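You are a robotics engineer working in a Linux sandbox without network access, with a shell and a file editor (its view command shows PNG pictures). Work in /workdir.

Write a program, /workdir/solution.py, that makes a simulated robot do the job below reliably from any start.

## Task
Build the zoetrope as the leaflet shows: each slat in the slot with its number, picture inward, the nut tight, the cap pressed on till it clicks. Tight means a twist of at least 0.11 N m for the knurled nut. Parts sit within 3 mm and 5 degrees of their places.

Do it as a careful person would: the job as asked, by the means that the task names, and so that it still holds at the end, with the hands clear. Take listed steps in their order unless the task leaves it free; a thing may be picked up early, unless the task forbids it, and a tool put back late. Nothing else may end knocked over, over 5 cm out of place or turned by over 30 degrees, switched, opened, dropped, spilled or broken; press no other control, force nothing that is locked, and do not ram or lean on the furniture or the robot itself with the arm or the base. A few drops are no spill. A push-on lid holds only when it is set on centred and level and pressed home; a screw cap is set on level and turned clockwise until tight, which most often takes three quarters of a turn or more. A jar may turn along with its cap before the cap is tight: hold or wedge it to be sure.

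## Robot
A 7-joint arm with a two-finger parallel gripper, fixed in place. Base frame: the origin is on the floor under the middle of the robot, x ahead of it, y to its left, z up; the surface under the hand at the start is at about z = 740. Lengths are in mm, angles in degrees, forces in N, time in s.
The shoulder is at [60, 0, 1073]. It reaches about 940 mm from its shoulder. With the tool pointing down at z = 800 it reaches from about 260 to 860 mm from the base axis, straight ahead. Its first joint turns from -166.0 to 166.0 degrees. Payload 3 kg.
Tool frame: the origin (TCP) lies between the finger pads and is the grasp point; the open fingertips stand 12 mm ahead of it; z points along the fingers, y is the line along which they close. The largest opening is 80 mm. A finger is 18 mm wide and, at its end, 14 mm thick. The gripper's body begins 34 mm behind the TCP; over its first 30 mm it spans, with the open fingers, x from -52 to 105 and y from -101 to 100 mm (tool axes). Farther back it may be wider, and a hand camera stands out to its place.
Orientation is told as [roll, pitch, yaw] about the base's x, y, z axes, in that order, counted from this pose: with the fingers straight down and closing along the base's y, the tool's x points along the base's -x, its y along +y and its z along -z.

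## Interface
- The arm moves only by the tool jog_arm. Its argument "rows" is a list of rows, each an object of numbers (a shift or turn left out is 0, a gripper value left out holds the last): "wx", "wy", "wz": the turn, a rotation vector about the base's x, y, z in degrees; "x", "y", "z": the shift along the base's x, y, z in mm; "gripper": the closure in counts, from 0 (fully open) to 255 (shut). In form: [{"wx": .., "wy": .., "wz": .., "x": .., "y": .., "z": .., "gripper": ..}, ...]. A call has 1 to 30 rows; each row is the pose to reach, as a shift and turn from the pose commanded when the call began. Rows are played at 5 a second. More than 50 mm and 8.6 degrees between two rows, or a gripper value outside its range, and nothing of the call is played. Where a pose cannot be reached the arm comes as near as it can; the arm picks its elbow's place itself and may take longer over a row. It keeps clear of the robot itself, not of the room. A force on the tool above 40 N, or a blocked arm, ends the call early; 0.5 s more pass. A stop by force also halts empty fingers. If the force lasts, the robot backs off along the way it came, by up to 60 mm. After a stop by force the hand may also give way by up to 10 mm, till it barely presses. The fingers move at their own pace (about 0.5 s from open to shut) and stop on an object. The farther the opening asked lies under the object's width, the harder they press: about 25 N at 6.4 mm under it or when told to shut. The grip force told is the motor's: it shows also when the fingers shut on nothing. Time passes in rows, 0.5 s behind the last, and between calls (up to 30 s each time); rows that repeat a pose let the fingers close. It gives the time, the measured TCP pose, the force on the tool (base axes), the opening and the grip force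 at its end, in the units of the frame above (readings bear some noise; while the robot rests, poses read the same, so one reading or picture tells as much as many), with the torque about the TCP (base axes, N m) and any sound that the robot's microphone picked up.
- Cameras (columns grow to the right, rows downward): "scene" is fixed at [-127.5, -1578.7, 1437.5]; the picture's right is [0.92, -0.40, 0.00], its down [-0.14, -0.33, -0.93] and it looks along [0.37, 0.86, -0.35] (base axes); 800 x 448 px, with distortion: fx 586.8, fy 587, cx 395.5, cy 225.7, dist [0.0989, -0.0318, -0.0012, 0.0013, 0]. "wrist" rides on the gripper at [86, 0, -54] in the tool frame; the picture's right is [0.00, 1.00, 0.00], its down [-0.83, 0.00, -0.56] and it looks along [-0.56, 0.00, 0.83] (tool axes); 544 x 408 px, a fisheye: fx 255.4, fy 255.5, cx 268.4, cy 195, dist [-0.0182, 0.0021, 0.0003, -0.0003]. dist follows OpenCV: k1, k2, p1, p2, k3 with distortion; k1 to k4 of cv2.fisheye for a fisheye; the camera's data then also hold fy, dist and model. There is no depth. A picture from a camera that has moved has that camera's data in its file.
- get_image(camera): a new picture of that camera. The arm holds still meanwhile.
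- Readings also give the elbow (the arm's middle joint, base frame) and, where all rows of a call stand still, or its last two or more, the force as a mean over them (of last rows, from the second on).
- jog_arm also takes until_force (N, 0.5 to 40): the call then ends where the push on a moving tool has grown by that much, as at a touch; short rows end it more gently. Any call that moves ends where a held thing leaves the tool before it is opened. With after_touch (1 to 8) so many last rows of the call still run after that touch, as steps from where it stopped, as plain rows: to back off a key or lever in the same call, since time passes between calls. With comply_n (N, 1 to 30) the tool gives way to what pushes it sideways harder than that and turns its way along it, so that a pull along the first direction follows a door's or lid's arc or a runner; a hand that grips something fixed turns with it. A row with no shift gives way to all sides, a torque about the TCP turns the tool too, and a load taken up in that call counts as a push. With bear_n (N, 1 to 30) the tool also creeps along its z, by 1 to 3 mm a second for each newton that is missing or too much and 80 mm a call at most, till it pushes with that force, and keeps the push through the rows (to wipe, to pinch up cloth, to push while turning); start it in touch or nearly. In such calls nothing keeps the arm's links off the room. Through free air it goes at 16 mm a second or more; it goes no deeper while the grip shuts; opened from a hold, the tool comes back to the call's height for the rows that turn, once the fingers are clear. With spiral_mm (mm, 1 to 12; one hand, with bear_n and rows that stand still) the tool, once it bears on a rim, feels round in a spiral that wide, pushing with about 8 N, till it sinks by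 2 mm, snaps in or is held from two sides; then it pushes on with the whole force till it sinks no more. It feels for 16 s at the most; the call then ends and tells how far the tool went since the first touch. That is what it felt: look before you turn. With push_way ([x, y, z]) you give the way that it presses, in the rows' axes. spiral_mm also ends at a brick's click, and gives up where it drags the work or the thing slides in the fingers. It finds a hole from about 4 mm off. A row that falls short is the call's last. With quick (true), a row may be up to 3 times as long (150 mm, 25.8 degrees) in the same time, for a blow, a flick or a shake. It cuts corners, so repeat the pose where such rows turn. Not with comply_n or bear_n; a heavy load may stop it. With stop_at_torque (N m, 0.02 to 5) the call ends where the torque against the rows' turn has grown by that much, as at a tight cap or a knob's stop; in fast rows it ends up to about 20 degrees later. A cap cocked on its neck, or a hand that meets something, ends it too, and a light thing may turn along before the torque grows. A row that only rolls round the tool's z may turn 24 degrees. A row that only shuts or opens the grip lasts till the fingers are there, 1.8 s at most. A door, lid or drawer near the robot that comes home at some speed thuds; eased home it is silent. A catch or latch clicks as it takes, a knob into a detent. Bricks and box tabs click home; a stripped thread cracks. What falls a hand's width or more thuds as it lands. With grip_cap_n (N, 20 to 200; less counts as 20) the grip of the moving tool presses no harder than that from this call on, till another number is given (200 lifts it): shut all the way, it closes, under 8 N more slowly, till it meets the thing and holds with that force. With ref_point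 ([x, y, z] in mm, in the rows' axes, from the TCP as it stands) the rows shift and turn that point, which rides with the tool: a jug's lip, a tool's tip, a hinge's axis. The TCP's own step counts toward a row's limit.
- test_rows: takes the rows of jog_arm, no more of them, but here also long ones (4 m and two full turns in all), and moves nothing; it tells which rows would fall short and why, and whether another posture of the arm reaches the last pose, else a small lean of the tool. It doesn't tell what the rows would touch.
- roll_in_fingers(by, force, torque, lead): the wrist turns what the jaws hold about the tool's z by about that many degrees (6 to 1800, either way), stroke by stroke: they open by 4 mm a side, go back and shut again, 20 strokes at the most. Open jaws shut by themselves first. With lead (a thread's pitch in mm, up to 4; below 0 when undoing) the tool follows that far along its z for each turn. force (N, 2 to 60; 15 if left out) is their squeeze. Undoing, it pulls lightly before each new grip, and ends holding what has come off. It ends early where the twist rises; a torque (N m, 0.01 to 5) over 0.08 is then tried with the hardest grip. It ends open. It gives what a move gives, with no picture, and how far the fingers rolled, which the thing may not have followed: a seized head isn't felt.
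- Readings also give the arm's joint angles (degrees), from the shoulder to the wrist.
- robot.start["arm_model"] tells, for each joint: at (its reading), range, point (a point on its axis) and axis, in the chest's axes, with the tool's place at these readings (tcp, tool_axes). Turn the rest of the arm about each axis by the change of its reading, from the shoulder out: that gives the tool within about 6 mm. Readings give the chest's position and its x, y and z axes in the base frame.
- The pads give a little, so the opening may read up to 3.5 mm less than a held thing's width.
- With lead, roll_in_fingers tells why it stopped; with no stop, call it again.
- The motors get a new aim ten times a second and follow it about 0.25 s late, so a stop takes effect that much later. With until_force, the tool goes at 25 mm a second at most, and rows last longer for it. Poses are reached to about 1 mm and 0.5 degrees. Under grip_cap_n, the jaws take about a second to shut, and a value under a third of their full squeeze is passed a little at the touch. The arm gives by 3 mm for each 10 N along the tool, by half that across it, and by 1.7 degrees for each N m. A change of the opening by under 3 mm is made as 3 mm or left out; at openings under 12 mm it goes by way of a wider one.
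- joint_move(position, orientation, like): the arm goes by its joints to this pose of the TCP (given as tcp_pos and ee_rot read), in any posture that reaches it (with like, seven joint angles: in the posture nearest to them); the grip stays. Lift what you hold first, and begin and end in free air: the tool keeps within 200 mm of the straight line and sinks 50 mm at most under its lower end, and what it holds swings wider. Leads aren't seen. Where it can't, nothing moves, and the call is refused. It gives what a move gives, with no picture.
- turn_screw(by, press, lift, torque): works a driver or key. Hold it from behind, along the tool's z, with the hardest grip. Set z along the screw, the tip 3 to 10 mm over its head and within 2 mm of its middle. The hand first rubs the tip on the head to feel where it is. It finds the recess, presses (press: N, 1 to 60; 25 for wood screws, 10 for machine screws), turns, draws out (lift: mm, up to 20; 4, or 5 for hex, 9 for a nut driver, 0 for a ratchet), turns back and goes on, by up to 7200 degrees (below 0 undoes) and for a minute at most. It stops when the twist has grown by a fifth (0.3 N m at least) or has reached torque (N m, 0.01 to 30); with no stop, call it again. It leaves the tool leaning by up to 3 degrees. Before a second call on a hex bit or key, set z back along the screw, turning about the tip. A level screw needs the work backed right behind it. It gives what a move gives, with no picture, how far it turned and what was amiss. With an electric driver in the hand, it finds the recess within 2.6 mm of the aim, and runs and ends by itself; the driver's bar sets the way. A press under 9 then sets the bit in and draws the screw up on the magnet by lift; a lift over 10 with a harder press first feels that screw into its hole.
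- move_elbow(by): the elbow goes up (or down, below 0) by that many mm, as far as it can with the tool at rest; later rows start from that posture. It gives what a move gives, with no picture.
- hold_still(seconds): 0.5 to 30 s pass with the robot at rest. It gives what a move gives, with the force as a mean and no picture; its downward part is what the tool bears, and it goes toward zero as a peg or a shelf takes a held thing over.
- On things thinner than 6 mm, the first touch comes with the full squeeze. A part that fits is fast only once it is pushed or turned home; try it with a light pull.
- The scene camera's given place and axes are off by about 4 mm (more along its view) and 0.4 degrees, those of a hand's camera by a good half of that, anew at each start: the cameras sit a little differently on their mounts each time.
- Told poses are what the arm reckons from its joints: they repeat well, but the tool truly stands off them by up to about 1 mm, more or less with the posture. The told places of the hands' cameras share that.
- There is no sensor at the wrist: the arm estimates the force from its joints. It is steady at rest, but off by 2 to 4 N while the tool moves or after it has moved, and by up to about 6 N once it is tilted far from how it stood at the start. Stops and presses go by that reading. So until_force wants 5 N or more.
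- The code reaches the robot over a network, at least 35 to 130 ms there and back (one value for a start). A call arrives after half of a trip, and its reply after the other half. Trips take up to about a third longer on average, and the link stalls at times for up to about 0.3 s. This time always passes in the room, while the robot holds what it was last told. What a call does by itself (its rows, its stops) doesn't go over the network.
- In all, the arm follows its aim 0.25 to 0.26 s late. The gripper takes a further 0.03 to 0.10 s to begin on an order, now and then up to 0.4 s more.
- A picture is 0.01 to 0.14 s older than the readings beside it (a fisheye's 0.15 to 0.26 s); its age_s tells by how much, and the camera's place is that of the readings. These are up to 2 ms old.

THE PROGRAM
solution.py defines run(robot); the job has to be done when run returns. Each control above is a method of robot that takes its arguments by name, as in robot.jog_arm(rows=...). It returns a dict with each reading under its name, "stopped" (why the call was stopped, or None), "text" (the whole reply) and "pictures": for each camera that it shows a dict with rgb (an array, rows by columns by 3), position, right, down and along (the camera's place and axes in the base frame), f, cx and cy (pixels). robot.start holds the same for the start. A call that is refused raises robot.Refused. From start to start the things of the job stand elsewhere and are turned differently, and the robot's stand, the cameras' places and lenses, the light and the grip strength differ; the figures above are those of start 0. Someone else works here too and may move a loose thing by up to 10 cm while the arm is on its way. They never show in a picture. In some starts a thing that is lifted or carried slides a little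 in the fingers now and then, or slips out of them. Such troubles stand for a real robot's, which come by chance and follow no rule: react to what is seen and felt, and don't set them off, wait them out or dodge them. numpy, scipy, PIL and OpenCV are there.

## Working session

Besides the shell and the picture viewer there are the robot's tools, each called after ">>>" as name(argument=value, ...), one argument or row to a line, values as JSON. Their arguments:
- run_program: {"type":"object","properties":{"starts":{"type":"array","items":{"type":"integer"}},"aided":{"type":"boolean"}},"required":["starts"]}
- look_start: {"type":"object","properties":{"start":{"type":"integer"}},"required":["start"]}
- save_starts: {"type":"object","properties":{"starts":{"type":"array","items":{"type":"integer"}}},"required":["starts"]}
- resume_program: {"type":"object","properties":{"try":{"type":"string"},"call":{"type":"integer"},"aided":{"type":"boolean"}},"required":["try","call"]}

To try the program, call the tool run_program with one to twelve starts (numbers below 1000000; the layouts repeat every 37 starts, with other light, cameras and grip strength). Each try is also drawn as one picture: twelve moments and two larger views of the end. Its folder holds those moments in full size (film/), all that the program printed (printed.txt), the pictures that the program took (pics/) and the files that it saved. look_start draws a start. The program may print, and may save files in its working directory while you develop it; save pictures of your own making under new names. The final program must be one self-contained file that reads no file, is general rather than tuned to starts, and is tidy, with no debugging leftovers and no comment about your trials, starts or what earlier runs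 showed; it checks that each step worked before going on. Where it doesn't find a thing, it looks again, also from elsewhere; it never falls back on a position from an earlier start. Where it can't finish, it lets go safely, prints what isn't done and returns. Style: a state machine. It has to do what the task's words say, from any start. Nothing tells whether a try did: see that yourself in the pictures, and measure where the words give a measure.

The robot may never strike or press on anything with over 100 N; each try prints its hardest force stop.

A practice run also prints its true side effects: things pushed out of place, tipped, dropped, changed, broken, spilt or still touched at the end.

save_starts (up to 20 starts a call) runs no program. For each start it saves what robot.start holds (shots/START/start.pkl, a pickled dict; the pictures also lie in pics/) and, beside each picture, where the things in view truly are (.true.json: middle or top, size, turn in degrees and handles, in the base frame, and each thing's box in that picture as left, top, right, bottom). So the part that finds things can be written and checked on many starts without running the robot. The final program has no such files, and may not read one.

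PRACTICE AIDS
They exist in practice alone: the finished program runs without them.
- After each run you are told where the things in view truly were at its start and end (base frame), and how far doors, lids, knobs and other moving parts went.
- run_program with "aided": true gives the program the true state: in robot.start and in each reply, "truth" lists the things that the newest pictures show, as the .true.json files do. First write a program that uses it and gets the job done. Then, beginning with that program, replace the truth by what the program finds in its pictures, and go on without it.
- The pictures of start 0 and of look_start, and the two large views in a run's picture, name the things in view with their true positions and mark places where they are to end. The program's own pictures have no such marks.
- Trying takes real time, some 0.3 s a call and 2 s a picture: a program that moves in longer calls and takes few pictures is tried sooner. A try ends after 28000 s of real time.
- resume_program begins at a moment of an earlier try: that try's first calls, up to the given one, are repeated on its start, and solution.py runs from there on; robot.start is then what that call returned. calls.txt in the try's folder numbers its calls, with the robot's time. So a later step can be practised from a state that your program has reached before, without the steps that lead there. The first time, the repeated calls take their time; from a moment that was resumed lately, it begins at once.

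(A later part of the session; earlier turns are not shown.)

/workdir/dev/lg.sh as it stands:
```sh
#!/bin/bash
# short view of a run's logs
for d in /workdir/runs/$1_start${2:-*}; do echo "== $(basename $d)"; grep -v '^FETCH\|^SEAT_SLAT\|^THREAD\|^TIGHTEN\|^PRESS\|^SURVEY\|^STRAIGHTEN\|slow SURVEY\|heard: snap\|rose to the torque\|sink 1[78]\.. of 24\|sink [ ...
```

>>> run_program(
  starts=[2,9,13,20],
  aided=true,
)

```text
start 2: the program ran to its end; ended at 1449 s after 874 calls; force stops 0; side effects: none; picture: runs/042_start2/film.png
truly, at the start (base frame, mm): iron foot middle [480.0, 50.0, 809.0], turned -90.0 degrees; wooden column middle [392.0, 553.0, 758.0], turned -172.0 degrees; thrust bearing middle [352.0, 435.0, 745.0], turned 73.0 degrees; slotted drum disk middle [417.0, 283.0, 757.0], turned 180.0 degrees; nylon collar middle [401.0, -423.0, 744.0], turned 161.0 degrees; picture slat middle [544.0, -190.0, 794.0], turned -91.0 degrees; picture slat middle [587.0, 397.0, 794.0], turned -93.0 degrees; picture slat middle [542.0, -294.0, 794.0], turned -91.0 degrees; picture slat middle [581.0, 293.0, 794.0], turned -93.0 degrees; picture slat middle [576.0, 189.0, 794.0], turned -93.0 degrees; picture slat middle [540.0, -398.0, 794.0], turned -91.0 degrees; picture slat middle [590.0, 449.0, 794.0], turned -93.0 degrees; picture slat middle [543.0, -242.0, 794.0], turned -91.0 degrees; picture slat middle [579.0, 241.0, 794.0], turned -93.0 degrees; picture slat middle [541.0, -346.0, 794.0], turned -91.0 degrees; picture slat middle [584.0, 345.0, 794.0], turned -93.0 degrees
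truly, at the end (base frame, mm): iron foot middle [480.0, 50.0, 809.0], turned -91.0 degrees; slotted drum disk middle [480.0, 50.0, 825.0], turned 179.0 degrees; nylon collar middle [480.0, 50.0, 846.0], turned 160.0 degrees; picture slat middle [480.0, -41.0, 862.0], turned 179.0 degrees; picture slat middle [434.0, -29.0, 862.0], turned 149.0 degrees; picture slat middle [389.0, 51.0, 862.0], turned 89.0 degrees; picture slat middle [404.0, 95.0, 862.0], turned 59.0 degrees; picture slat middle [437.0, 127.0, 862.0], turned 29.0 degrees; picture slat middle [481.0, 138.0, 862.0], turned -1.0 degrees; picture slat middle [527.0, 128.0, 862.0], turned -31.0 degrees; picture slat middle [400.0, 530.0, 742.0], turned 165.0 degrees; picture slat middle [568.0, 49.0, 862.0], turned -91.0 degrees; picture slat middle [665.0, 276.0, 742.0], turned -35.0 degrees; picture slat middle [543.0, -138.0, 794.0], turned -91.0 degrees; rim hoop middle [366.0, -157.0, 747.0], turned -76.0 degrees; knurled nut middle [480.0, 50.0, 859.0], turned 75.0 degrees

start 9: the program ran to its end; ended at 295 s after 196 calls; force stops 0; side effects: none; picture: runs/042_start9/film.png
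truly, at the start (base frame, mm): iron foot middle [436.0, 422.0, 809.0], turned -51.0 degrees; wooden column middle [-6.0, 646.0, 758.0], turned -36.0 degrees; thrust bearing middle [118.0, 690.0, 745.0], turned 112.0 degrees; slotted drum disk middle [227.0, 545.0, 757.0], turned 75.0 degrees; picture slat middle [617.0, 440.0, 794.0], turned -43.0 degrees; picture slat middle [259.0, 799.0, 794.0], turned -45.0 degrees; picture slat middle [693.0, 368.0, 794.0], turned -43.0 degrees; picture slat middle [332.0, 725.0, 794.0], turned -45.0 degrees; picture slat middle [406.0, 652.0, 794.0], turned -45.0 degrees; picture slat middle [768.0, 297.0, 794.0], turned -43.0 degrees; picture slat middle [222.0, 836.0, 794.0], turned -45.0 degrees; picture slat middle [655.0, 404.0, 794.0], turned -43.0 degrees; picture slat middle [369.0, 688.0, 794.0], turned -45.0 degrees; picture slat middle [731.0, 333.0, 794.0], turned -43.0 degrees; picture slat middle [296.0, 762.0, 794.0], turned -45.0 degrees; picture slat middle [579.0, 475.0, 794.0], turned -43.0 degrees
truly, at the end (base frame, mm): iron foot middle [436.0, 422.0, 809.0], turned -51.0 degrees; wooden column middle [257.0, 575.0, 764.0], turned 19.0 degrees; slotted drum disk middle [227.0, 545.0, 757.0], turned 75.0 degrees; nylon collar middle [711.0, 84.0, 744.0], turned -135.0 degrees; picture slat middle [617.0, 440.0, 794.0], turned -43.0 degrees; picture slat middle [259.0, 799.0, 794.0], turned -45.0 degrees; picture slat middle [693.0, 368.0, 794.0], turned -43.0 degrees; picture slat middle [332.0, 725.0, 794.0], turned -45.0 degrees; picture slat middle [406.0, 652.0, 794.0], turned -45.0 degrees; picture slat middle [768.0, 297.0, 794.0], turned -43.0 degrees; picture slat middle [222.0, 836.0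, 794.0], turned -45.0 degrees; picture slat middle [655.0, 404.0, 794.0], turned -43.0 degrees; picture slat middle [369.0, 688.0, 794.0], turned -45.0 degrees; picture slat middle [731.0, 333.0, 794.0], turned -43.0 degrees; picture slat middle [296.0, 762.0, 794.0], turned -45.0 degrees; picture slat middle [579.0, 475.0, 794.0], turned -43.0 degrees

start 13: the program ran to its end; ended at 1897 s after 1140 calls; force stops 0; side effects: zoetrope slat10 on the floor; picture: runs/042_start13/film.png
truly, at the start (base frame, mm): iron foot middle [455.0, 307.0, 809.0], turned 147.0 degrees; wooden column middle [108.0, 658.0, 758.0], turned -151.0 degrees; thrust bearing middle [338.0, 433.0, 745.0], turned -93.0 degrees; slotted drum disk middle [153.0, 381.0, 757.0], turned 128.0 degrees; nylon collar middle [597.0, -101.0, 744.0], turned -133.0 degrees; picture slat middle [669.0, 238.0, 794.0], turned -48.0 degrees; picture slat middle [230.0, 665.0, 794.0], turned -39.0 degrees; picture slat middle [739.0, 162.0, 794.0], turned -48.0 degrees; picture slat middle [310.0, 599.0, 794.0], turned -39.0 degrees; picture slat middle [391.0, 532.0, 794.0], turned -39.0 degrees; picture slat middle [809.0, 85.0, 794.0], turned -48.0 degrees; picture slat middle [190.0, 698.0, 794.0], turned -39.0 degrees; picture slat middle [704.0, 200.0, 794.0], turned -48.0 degrees; picture slat middle [351.0, 565.0, 794.0], turned -39.0 degrees; picture slat middle [774.0, 123.0, 794.0], turned -48.0 degrees; picture slat middle [270.0, 632.0, 794.0], turned -39.0 degrees
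truly, at the end (base frame, mm): iron foot middle [454.0, 307.0, 809.0], turned 145.0 degrees; slotted drum disk middle [454.0, 307.0, 825.0], turned 128.0 degrees; picture slat middle [387.0, 255.0, 862.0], turned 128.0 degrees; picture slat middle [370.0, 296.0, 862.0], turned 98.0 degrees; picture slat middle [746.0, 264.0, 742.0], turned -98.0 degrees; picture slat middle [399.0, 379.0, 862.0], turned 38.0 degrees; picture slat middle [442.0, 397.0, 862.0], turned 8.0 degrees; picture slat middle [488.0, 392.0, 862.0], turned -22.0 degrees; picture slat middle [339.0, 697.0, 742.0], turned -42.0 degrees; picture slat middle [542.0, 318.0, 862.0], turned -83.0 degrees; picture slat middle [536.0, 274.0, 862.0], turned -113.0 degrees; picture slat middle [523.0, 363.0, 870.0], turned -50.0 degrees; picture slat middle [421.0, 226.0, 862.0], turned 157.0 degrees; rim hoop middle [544.0, 102.0, 747.0], turned -39.0 degrees; spindle cap middle [454.0, 307.0, 877.0], turned -170.0 degrees; slat holder middle [721.0, 179.0, 749.0], turned -48.0 degrees

start 20: the program ran to its end; ended at 584 s after 368 calls; force stops 0; side effects: zoetrope nut on the floor; picture: runs/042_start20/film.png
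truly, at the start (base frame, mm): iron foot middle [414.0, 378.0, 809.0], turned 141.0 degrees; wooden column middle [105.0, 702.0, 758.0], turned 101.0 degrees; thrust bearing middle [283.0, 426.0, 745.0], turned 90.0 degrees; slotted drum disk middle [202.0, 568.0, 757.0], turned -41.0 degrees; nylon collar middle [656.0, 135.0, 744.0], turned 153.0 degrees; picture slat middle [628.0, 405.0, 794.0], turned -54.0 degrees; picture slat middle [326.0, 711.0, 794.0], turned -53.0 degrees; picture slat middle [689.0, 320.0, 794.0], turned -54.0 degrees; picture slat middle [389.0, 628.0, 794.0], turned -53.0 degrees; picture slat middle [452.0, 545.0, 794.0], turned -53.0 degrees; picture slat middle [750.0, 236.0, 794.0], turned -54.0 degrees; picture slat middle [294.0, 752.0, 794.0], turned -53.0 degrees; picture slat middle [658.0, 363.0, 794.0], turned -54.0 degrees; picture slat middle [420.0, 587.0, 794.0], turned -53.0 degrees; picture slat middle [719.0, 278.0, 794.0], turned -54.0 degrees; picture slat middle [357.0, 669.0, 794.0], turned -53.0 degrees
truly, at the end (base frame, mm): iron foot middle [414.0, 378.0, 809.0], turned 142.0 degrees; slotted drum disk middle [414.0, 378.0, 825.0], turned -45.0 degrees; nylon collar middle [414.0, 378.0, 846.0], turned 153.0 degrees; picture slat middle [628.0, 405.0, 794.0], turned -54.0 degrees; picture slat middle [326.0, 711.0, 794.0], turned -53.0 degrees; picture slat middle [689.0, 320.0, 794.0], turned -54.0 degrees; picture slat middle [389.0, 628.0, 794.0], turned -53.0 degrees; picture slat middle [452.0, 545.0, 794.0], turned -53.0 degrees; picture slat middle [750.0, 236.0, 794.0], turned -54.0 degrees; picture slat middle [294.0, 752.0, 794.0], turned -53.0 degrees; picture slat middle [658.0, 363.0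, 794.0], turned -54.0 degrees; picture slat middle [420.0, 587.0, 794.0], turned -53.0 degrees; picture slat middle [719.0, 278.0, 794.0], turned -54.0 degrees; picture slat middle [357.0, 669.0, 794.0], turned -53.0 degrees; picture slat middle [597.0, 447.0, 794.0], turned -54.0 degrees; rim hoop middle [541.0, 223.0, 747.0], turned -45.0 degrees
```

```bash
cd /workdir && dev/lg.sh 042 '*' 150 | grep -v "leans\|slow\|   sink"
```

```text
== 042_start13
   ! 218 jog_arm t=448 [359.8, 78.8, 882.4] 29.7  ['heard: thud'] -0.9 
  TROUBLE DROPPED cap at [360.  79. 882.]
SEARCH cap t=454 p=38 c=222
  TROUBLE the cap does not click
  TROUBLE the cap is not where it was
SEARCH cap t=520 p=44 c=271
   hunt p48 0.75 0.28 0.22 0.21 0.21 -0.06 -0.26 [455. 306. 878.] tilt 6 true tilt 0 err [ 1. -1. -1.]
   hunt p52 0.88 0.85 0.84 0.84 [455. 306. 878.] tilt 1
   FOUND cap foot [454. 306. 878.] tilt 0
   ! 363 jog_arm t=645 [230.7, 663.6, 960.7] 17.0  ['heard: thud'] -0.4 
  TROUBLE DROPPED slat 2 at [231. 664. 961.]
SEARCH slat 2 t=651 p=58 c=367
   hunt p62 0.60 0.48 0.38 0.24 0.20 0.17 0.12 [231. 664. 791.] tilt 0 true tilt 0 err [ 1.  0. -3.]
   hunt p66 0.66 0.28 0.24 0.24 [231. 664. 791.] tilt 0 true tilt 0 err [ 1.  0. -3.]
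   FOUND slat 2 rack [231. 664. 792.] tilt 0 true tilt 0 err [ 1. -0. -2.]
   ! 437 jog_arm t=753 [668.6, 231.8, 1024.8] 17.0  ['heard: thud'] -0.2 
  TROUBLE DROPPED slat 3 at [ 669.  232. 1025.]
SEARCH slat 3 t=758 p=70 c=440
   hunt p74 0.71 0.69 0.11 0.07 0.04 -0.00 -0.32 [747. 263. 740.] tilt 91 true tilt 90 err [ 1. -1. -2.]
   hunt p78 0.66 0.66 0.66 0.66 [747. 264. 740.] tilt 89 true tilt 90 err [ 1. -0. -2.]
   FOUND slat 3 None [747. 264. 741.] tilt 90 true tilt 90 err [ 1. -0. -1.]
SHIFT_RACK slat 3 t=798 p=78 c=467
  TROUBLE there is no way to take hold of the slat 3
GIVE_UP slat 3 t=798 p=78 c=467
   SKIP slat 3 [([746.0, 264.0, 742.0], -98.0, 90)]
   ! 565 jog_arm t=925 [289.9, 646.6, 1016.0] 17.0  ['heard: thud'] -0.1 
  TROUBLE DROPPED slat 7 at [ 290.  647. 1016.]
SEARCH slat 7 t=930 p=88 c=568
   hunt p92 0.88 0.88 0.13 0.10 0.00 -0.23 -0.35 [290. 648. 804.] tilt 0 true tilt 0 err [ 1. -0. -3.]
   hunt p96 0.81 0.81 0.81 0.81 [290. 648. 804.] tilt 0 true tilt 0 err [ 1. -0. -3.]
   FOUND slat 7 None [290. 648. 804.] tilt 0 true tilt 0 err [ 1. -0. -3.]
SHIFT_RACK slat 7 t=973 p=96 c=595
  TROUBLE the fingers met something on their way down
  TROUBLE the slat 7 is not where it was
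SEARCH slat 7 t=1016 p=97 c=619
   hunt p101 0.78 0.10 0.07 0.01 0.00 -0.01 -0.36 [277. 649. 804.] tilt 0 true tilt 0 err [ 1. -1. -3.]
   hunt p105 0.89 0.89 0.89 0.89 [278. 649. 804.] tilt 0 true tilt 0 err [ 2. -1. -3.]
   FOUND slat 7 None [278. 649. 804.] tilt 0 true tilt 0 err [ 2. -1. -3.]
SHIFT_RACK slat 7 t=1055 p=105 c=646
   ! 659 jog_arm t=1081 [368.1, 566.0, 832.5] 5.1  ['heard: thud'] 0.6 
   HAND slat 7 p 106 off [17.7 -0.6 10.6] tilt 0 gap 4.1
   HAND slat 7 p 107 off [17.7 -0.3 10.2] tilt 0 gap 4.1
  TROUBLE the slat 7 does not go in
   HAND slat 7 p 108 off [21.   0.2  8.8] tilt 4 gap 4.1
   held [16.4  0.3 12.6] turn 2.1 [ 73. 241. 960.] tilt 2 true tilt 4 err [ 0.  6. -4.]
   HAND slat 7 p 109 off [ 5.2 -0.6 -3.6] tilt 2 gap 4.1
   HAND slat 7 p 110 off [ 5.6 -0.3 -3.1] tilt 2 gap 4.1
   ! 797 jog_arm t=1271 [773.7, 120.8, 1013.0] 17.0  ['heard: thud'] -0.9 
  TROUBLE DROPPED slat 10 at [ 774.  121. 1013.]
SEARCH slat 10 t=1276 p=118 c=800
   hunt p122 0.77 0.77 0.40 0.37 0.11 -0.04 -0.31 [802.  90. 778.] tilt 90 true tilt 90 err [-0. -1. -1.]
   hunt p126 0.78 0.78 0.78 0.78 [802.  89. 777.] tilt 90 true tilt 90 err [ 0. -2. -2.]
   FOUND slat 10 None [802.  89. 777.] tilt 90 true tilt 90 err [ 0. -2. -2.]
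SET_DOWN slat 10 t=1335 p=126 c=835
   ! 840 jog_arm t=1346 [403.9, -61.9, 760.0] 9.9  ['heard: thud, thud'] -1.2 
  TROUBLE the slat 10 is not where it was
SEARCH slat 10 t=1349 p=126 c=843
   hunt p130 0.57 0.16 0.11 0.09 0.07 0.07 0.07 [513. 242. 863.] tilt 176 true tilt 0 err [-23. -31.   1.]
   hunt p134 0.26 0.21 0.17 -0.08 [513. 262. 811.] tilt 75 true tilt 0 err [-23. -11. -51.]
   hunt p138 0.11 0.07 0.07 0.06 0.06 0.05 0.02 [493. 261. 814.] tilt 110 true tilt 0 err [-43. -12. -48.]
   hunt p145 0.18 0.07 0.06 0.06 0.05 0.04 -0.00 [476. 275. 812.] tilt 73 true tilt 0 err [-60.   2. -50.]
   hunt p152 0.23 0.20 0.15 0.07 0.05 0.00 -0.13 [391. 286. 822.] tilt 104 true tilt 4 err [ 21. -10. -40.]
   hunt p156 0.33 0.28 0.27 0.26 [385. 280. 816.] tilt 97 true tilt 4 err [ 15. -16. -46.]
  TROUBLE the slat 10 is not to be found
GIVE_UP slat 10 t=1540 p=156 c=941
   SKIP slat 10 [([746.0, 264.0, 742.0], -98.0, 90), ([339.0, 697.0, 742.0], -42.0, 90), ([523.0, 363.0, 870.0], -50.0, 11)]
  TROUBLE the slat 11 is not where it was
SEARCH slat 11 t=1550 p=157 c=946
   hunt p161 0.29 0.11 0.09 0.03 0.00 0.00 -0.46 [340. 695. 739.] tilt 89 true tilt 90 err [ 1. -2. -3.]
   hunt p165 0.36 0.36 0.36 0.36 [340. 696. 740.] tilt 89 true tilt 90 err [ 1. -1. -2.]
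   hunt p169 0.29 0.07 0.07 0.05 0.04 0.02 -0.46 [340. 695. 739.] tilt 89 true tilt 90 err [ 1. -2. -3.]
   hunt p173 0.35 0.35 0.35 0.35 [340. 696. 740.] tilt 89 true tilt 90 err [ 1. -1. -2.]
   hunt p180 0.24 0.09 0.08 0.07 0.00 -0.09 -0.39 [340. 695. 738.] tilt 87 true tilt 90 err [ 1. -2. -4.]
   hunt p184 0.34 0.34 0.34 0.34 [339. 696. 739.] tilt 89 true tilt 90 err [ 0. -1. -3.]
   hunt p191 0.20 0.10 0.06 0.06 -0.01 -0.20 -0.44 [340. 695. 739.] tilt 88 true tilt 90 err [ 1. -2. -3.]
   hunt p195 0.35 0.35 0.35 0.35 [340. 696. 740.] tilt 89 true tilt 90 err [ 1. -1. -2.]
  TROUBLE the slat 11 is not to be found
GIVE_UP slat 11 t=1797 p=195 c=1076
   SKIP slat 11 [([746.0, 264.0, 742.0], -98.0, 90), ([339.0, 697.0, 742.0], -42.0, 90), ([523.0, 363.0, 870.0], -50.0, 11)]
  TROUBLE the slat 3 is not where it was
SEARCH slat 3 t=1848 p=200 c=1112
   hunt p204 0.65 0.65 0.65 0.25 0.16 0.06 0.03 [747. 263. 740.] tilt 90 true tilt 90 err [ 1. -1. -2.]
   hunt p208 0.68 0.68 0.68 0.67 [747. 264. 739.] tilt 89 true tilt 90 err [ 1. -0. -3.]
   FOUND slat 3 None [747. 264. 741.] tilt 90 true tilt 90 err [ 1. -0. -1.]
SHIFT_RACK slat 3 t=1891 p=208 c=1138
  TROUBLE there is no way to take hold of the slat 3
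GIVE_UP slat 3 t=1891 p=208 c=1138
Stopped, as there is no way to take hold of the slat 3. Not done: slat 3, hoop
END calls 1140 done 17
== 042_start2
  TROUBLE DROPPED nut at [ 675. -232.  828.]
SEARCH nut t=268 p=35 c=185
   ! 343 jog_arm t=634 [541.2, -292.9, 1014.0] 17.0  ['heard: thud'] -1.5 
  TROUBLE DROPPED slat 3 at [ 541. -293. 1014.]
SEARCH slat 3 t=639 p=52 c=346
   hunt p56 0.73 0.73 0.34 0.25 0.18 0.00 -0.42 [ 602. -306.  752.] tilt 104 true tilt 103 err [-0. -0. -2.]
   hunt p60 0.65 0.65 0.65 0.65 [ 602. -306.  753.] tilt 104 true tilt 103 err [-0. -0. -1.]
   FOUND slat 3 None [ 602. -306.  753.] tilt 104 true tilt 103 err [-0. -0. -1.]
SET_DOWN slat 3 t=698 p=60 c=381
  TROUBLE the slat 3 is not where it was
SEARCH slat 3 t=712 p=60 c=389
   hunt p64 0.75 0.75 0.75 0.16 0.12 0.09 0.00 [ 400. -371.  741.] tilt 90 true tilt 90 err [ 0. -0. -1.]
   hunt p68 0.79 0.78 0.78 0.78 [ 400. -371.  742.] tilt 91 true tilt 90 err [-0. -0. -0.]
   FOUND slat 3 None [ 400. -371.  742.] tilt 90 true tilt 90 err [-0. -0. -0.]
  TROUBLE the disk is not where it was
SEARCH disk t=786 p=70 c=432
   HAND slat 3 p 70 off [ 0.9  0.2 -0.3] tilt 56 gap 39.9
   HAND slat 3 p 71 off [ 0.3  0.  -0.8] tilt 56 gap 39.9
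   HAND slat 3 p 72 off [ 0.1  0.5 -1. ] tilt 56 gap 39.9
   HAND slat 3 p 73 off [ 0.9 -0.5 -0.5] tilt 56 gap 39.9
   HAND slat 3 p 74 off [ 1.   0.1 -0.1] tilt 56 gap 39.9
   HAND slat 3 p 75 off [-0.1 -0.1 -0.6] tilt 56 gap 39.9
   HAND slat 3 p 76 off [ 0.7  0.3 -0.9] tilt 56 gap 39.9
   HAND slat 3 p 77 off [ 0.6  0.3 -0.4] tilt 56 gap 39.9
   HAND slat 3 p 78 off [-0.1  0.4 -0.2] tilt 56 gap 39.9
   HAND slat 3 p 79 off [ 0.5 -0.3 -0.3] tilt 56 gap 39.9
   HAND slat 3 p 80 off [ 0.4 -0.3 -0.4] tilt 56 gap 39.9
   HAND slat 3 p 81 off [ 0.5 -0.  -0.8] tilt 56 gap 39.9
   HAND slat 3 p 82 off [ 0.8  0.6 -0.8] tilt 56 gap 39.9
   HAND slat 3 p 83 off [ 0.3 -0.4 -0.7] tilt 56 gap 39.9
   HAND slat 3 p 84 off [ 0.6  0.3 -0.6] tilt 56 gap 39.9
   ! 673 jog_arm t=1128 [573.7, 175.3, 1014.8] 17.0  ['heard: thud'] -0.7 
  TROUBLE DROPPED slat 9 at [ 574.  175. 1015.]
SEARCH slat 9 t=1133 p=106 c=676
   hunt p110 0.95 0.95 0.32 0.31 0.30 0.07 -0.13 [506. 239. 741.] tilt 91 true tilt 90 err [ 0. -0. -1.]
   hunt p114 0.93 0.93 0.93 0.93 [506. 239. 741.] tilt 91 true tilt 90 err [-0.  0. -1.]
   FOUND slat 9 None [506. 239. 742.] tilt 90 true tilt 90 err [-0.  0. -0.]
SHIFT_RACK slat 9 t=1176 p=114 c=703
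  TROUBLE there is no way to take hold of the slat 9
GIVE_UP slat 9 t=1176 p=114 c=703
   SKIP slat 9 [([506.0, 239.0, 742.0], -163.0, 90)]
   ! 747 jog_arm t=1242 [600.8, 211.2, 1018.6] 17.0  ['heard: thud'] 1.0 
  TROUBLE DROPPED slat 11 at [ 601.  211. 1019.]
SEARCH slat 11 t=1247 p=118 c=750
   hunt p122 0.93 0.93 0.70 0.69 0.33 -0.20 -0.22 [506. 239. 741.] tilt 90 true tilt 90 err [-0. -0. -1.]
   hunt p126 0.89 0.89 0.89 0.89 [506. 238. 741.] tilt 90 true tilt 90 err [ 0. -1. -1.]
   FOUND slat 11 None [506. 238. 742.] tilt 90 true tilt 90 err [ 0. -1. -0.]
  TROUBLE the disk is not where it was
SEARCH disk t=1320 p=128 c=794
   HAND slat 11 p 128 off [ 0.3  0.4 -0.5] tilt 56 gap 39.9
   HAND slat 11 p 129 off [-0.2  0.2 -1.4] tilt 56 gap 39.9
   HAND slat 11 p 130 off [-0.3 -0.3 -1.2] tilt 56 gap 39.9
   HAND slat 11 p 131 off [ 0.  -0.4 -0.4] tilt 56 gap 39.9
   HAND slat 11 p 132 off [ 0.7 -0.4 -1. ] tilt 56 gap 39.9
   HAND slat 11 p 133 off [ 0.6  0.5 -1. ] tilt 56 gap 39.9
   HAND slat 11 p 134 off [ 0.1  0.  -1.1] tilt 56 gap 39.9
   HAND slat 11 p 135 off [ 0.2 -0.2 -1.3] tilt 56 gap 39.9
   HAND slat 11 p 136 off [ 0.   0.4 -1.1] tilt 56 gap 39.9
   HAND slat 11 p 137 off [ 0.5  0.  -1.1] tilt 56 gap 39.9
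   HAND slat 11 p 138 off [-0.2  0.6 -0.3] tilt 56 gap 39.9
   HAND slat 11 p 139 off [ 0.   0.5 -0. ] tilt 56 gap 39.9
   HAND slat 11 p 140 off [ 0.4  0.7 -0.8] tilt 56 gap 39.9
   HAND slat 11 p 141 off [ 0.3 -0.3 -0.7] tilt 56 gap 39.9
   HAND slat 11 p 142 off [-0.2  0.1 -1.4] tilt 56 gap 39.9
   HAND slat 11 p 143 off [-0.5  0.  -1.1] tilt 76 gap 39.9
   HAND slat 11 p 144 off [-0.6 -0.  -0.5] tilt 76 gap 39.9
   HAND slat 11 p 145 off [ 0.7  0.3 -0.7] tilt 76 gap 39.9
   HAND slat 11 p 146 off [-0.  -0.2 -0.4] tilt 76 gap 39.9
   HAND slat 11 p 147 off [-0.2  0.1 -0.9] tilt 76 gap 39.9
   HAND slat 11 p 148 off [-0.2  0.2 -0.8] tilt 76 gap 39.9
   HAND slat 11 p 149 off [ 0.1  0.1 -1.1] tilt 76 gap 39.9
  TROUBLE the disk is not to be found
GIVE_UP disk t=1422 p=150 c=865
Stopped, as the disk is not to be found. Not done: slat 11, slat 12, hoop
END calls 874 done 16
== 042_start20
SET_DOWN nut t=203 p=29 c=141
   ! 147 jog_arm t=212 [332.7, 218.6, 777.1] 32.5  ['heard: thud'] -0.3 
   ! 148 jog_arm t=213 [332.8, 218.7, 777.1] 41.5  ['heard: thud'] -0.3 
  TROUBLE the nut is not where it was
SEARCH nut t=290 p=36 c=201
   hunt p40 0.27 -0.18 -0.43 [452. 342. 822.] tilt 19
   hunt p44 0.34 0.33 0.32 0.25 [467. 356. 819.] tilt 10
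   hunt p48 0.23 0.22 -0.23 -0.47 [492. 367. 791.] tilt 24
   hunt p52 0.34 0.33 0.33 0.08 [478. 364. 806.] tilt 49
   hunt p56 0.32 0.29 0.28 0.27 [470. 358. 815.] tilt 7
   hunt p63 0.24 0.23 -0.25 -0.45 [483. 366. 798.] tilt 16
   hunt p67 0.38 0.33 0.32 0.14 [468. 361. 819.] tilt 49
   hunt p71 0.29 0.26 0.25 0.24 [468. 358. 817.] tilt 8
   hunt p78 0.36 0.22 0.14 0.12 -0.25 -0.45 [470. 361. 807.] tilt 17
   hunt p82 0.29 0.29 0.29 0.28 [470. 361. 812.] tilt 14
   hunt p86 0.29 0.28 0.24 0.23 [469. 358. 817.] tilt 17
  TROUBLE the nut is not to be found
GIVE_UP nut t=579 p=86 c=366
Stopped, as the nut is not to be found. Not done: nut, cap, slat 1, slat 2, slat 3, slat 4, slat 5, slat 6, slat 7, slat 8, slat 9, slat 10, slat 11, 
END calls 368 done 4
== 042_start9
   ! 91 jog_arm t=121 [258.4, 575.0, 918.3] 48.0  ['heard: thud'] -0.2 
  TROUBLE DROPPED column at [258. 575. 919.]
SEARCH column t=126 p=23 c=94
   hunt p27 0.16 0.10 -0.05 -0.24 [247. 565. 768.] tilt 56 true tilt 0 err [-10. -10.   4.]
   hunt p31 0.21 0.19 -0.03 -0.20 [253. 568. 766.] tilt 29 true tilt 0 err [-4. -7.  2.]
   hunt p35 0.10 0.09 0.08 0.08 [253. 567. 768.] tilt 33 true tilt 0 err [-4. -8.  4.]
   hunt p42 0.20 0.17 -0.03 -0.19 [253. 568. 767.] tilt 31 true tilt 0 err [-4. -7.  3.]
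   hunt p46 0.14 0.13 0.11 0.10 [253. 566. 768.] tilt 34 true tilt 0 err [-4. -9.  4.]
   hunt p53 0.19 0.15 -0.02 -0.18 [248. 565. 767.] tilt 52 true tilt 0 err [ -9. -10.   3.]
  TROUBLE the column is not to be found
GIVE_UP column t=278 p=53 c=194
Stopped, as the column is not to be found. Not done: column, bearing, disk, collar, nut, cap, slat 1, slat 2, slat 3, slat 4, slat 5, slat 6, slat 7, 
END calls 196 done 0
```

```bash
cd /workdir; wc src/*; cat build.sh
```

```text
   195    762   6087 src/10_head.py
   291   2079  15009 src/15_kit.py
    82    453   3612 src/20_view.py
   163    804   7675 src/30_arm.py
    80    537   4234 src/40_calib.py
    95    678   5009 src/50_edges.py
   161   1041   7920 src/60_spot.py
   100    726   6316 src/65_hunt.py
   129    630   5600 src/70_bench.py
   124    700   6291 src/75_pilot.py
   285   1725  15799 src/78_scout.py
   151    921   8145 src/80_plan.py
   117    575   4950 src/85_hand.py
   424   1808  18247 src/90_job.py
  2397  13439 114894 total
#!/bin/bash
# usage: build.sh [extra dev file...]  -> solution.py
cd /workdir; cat src/*.py "$@" > solution.py; cat src/*.py > dev/sol.py
```

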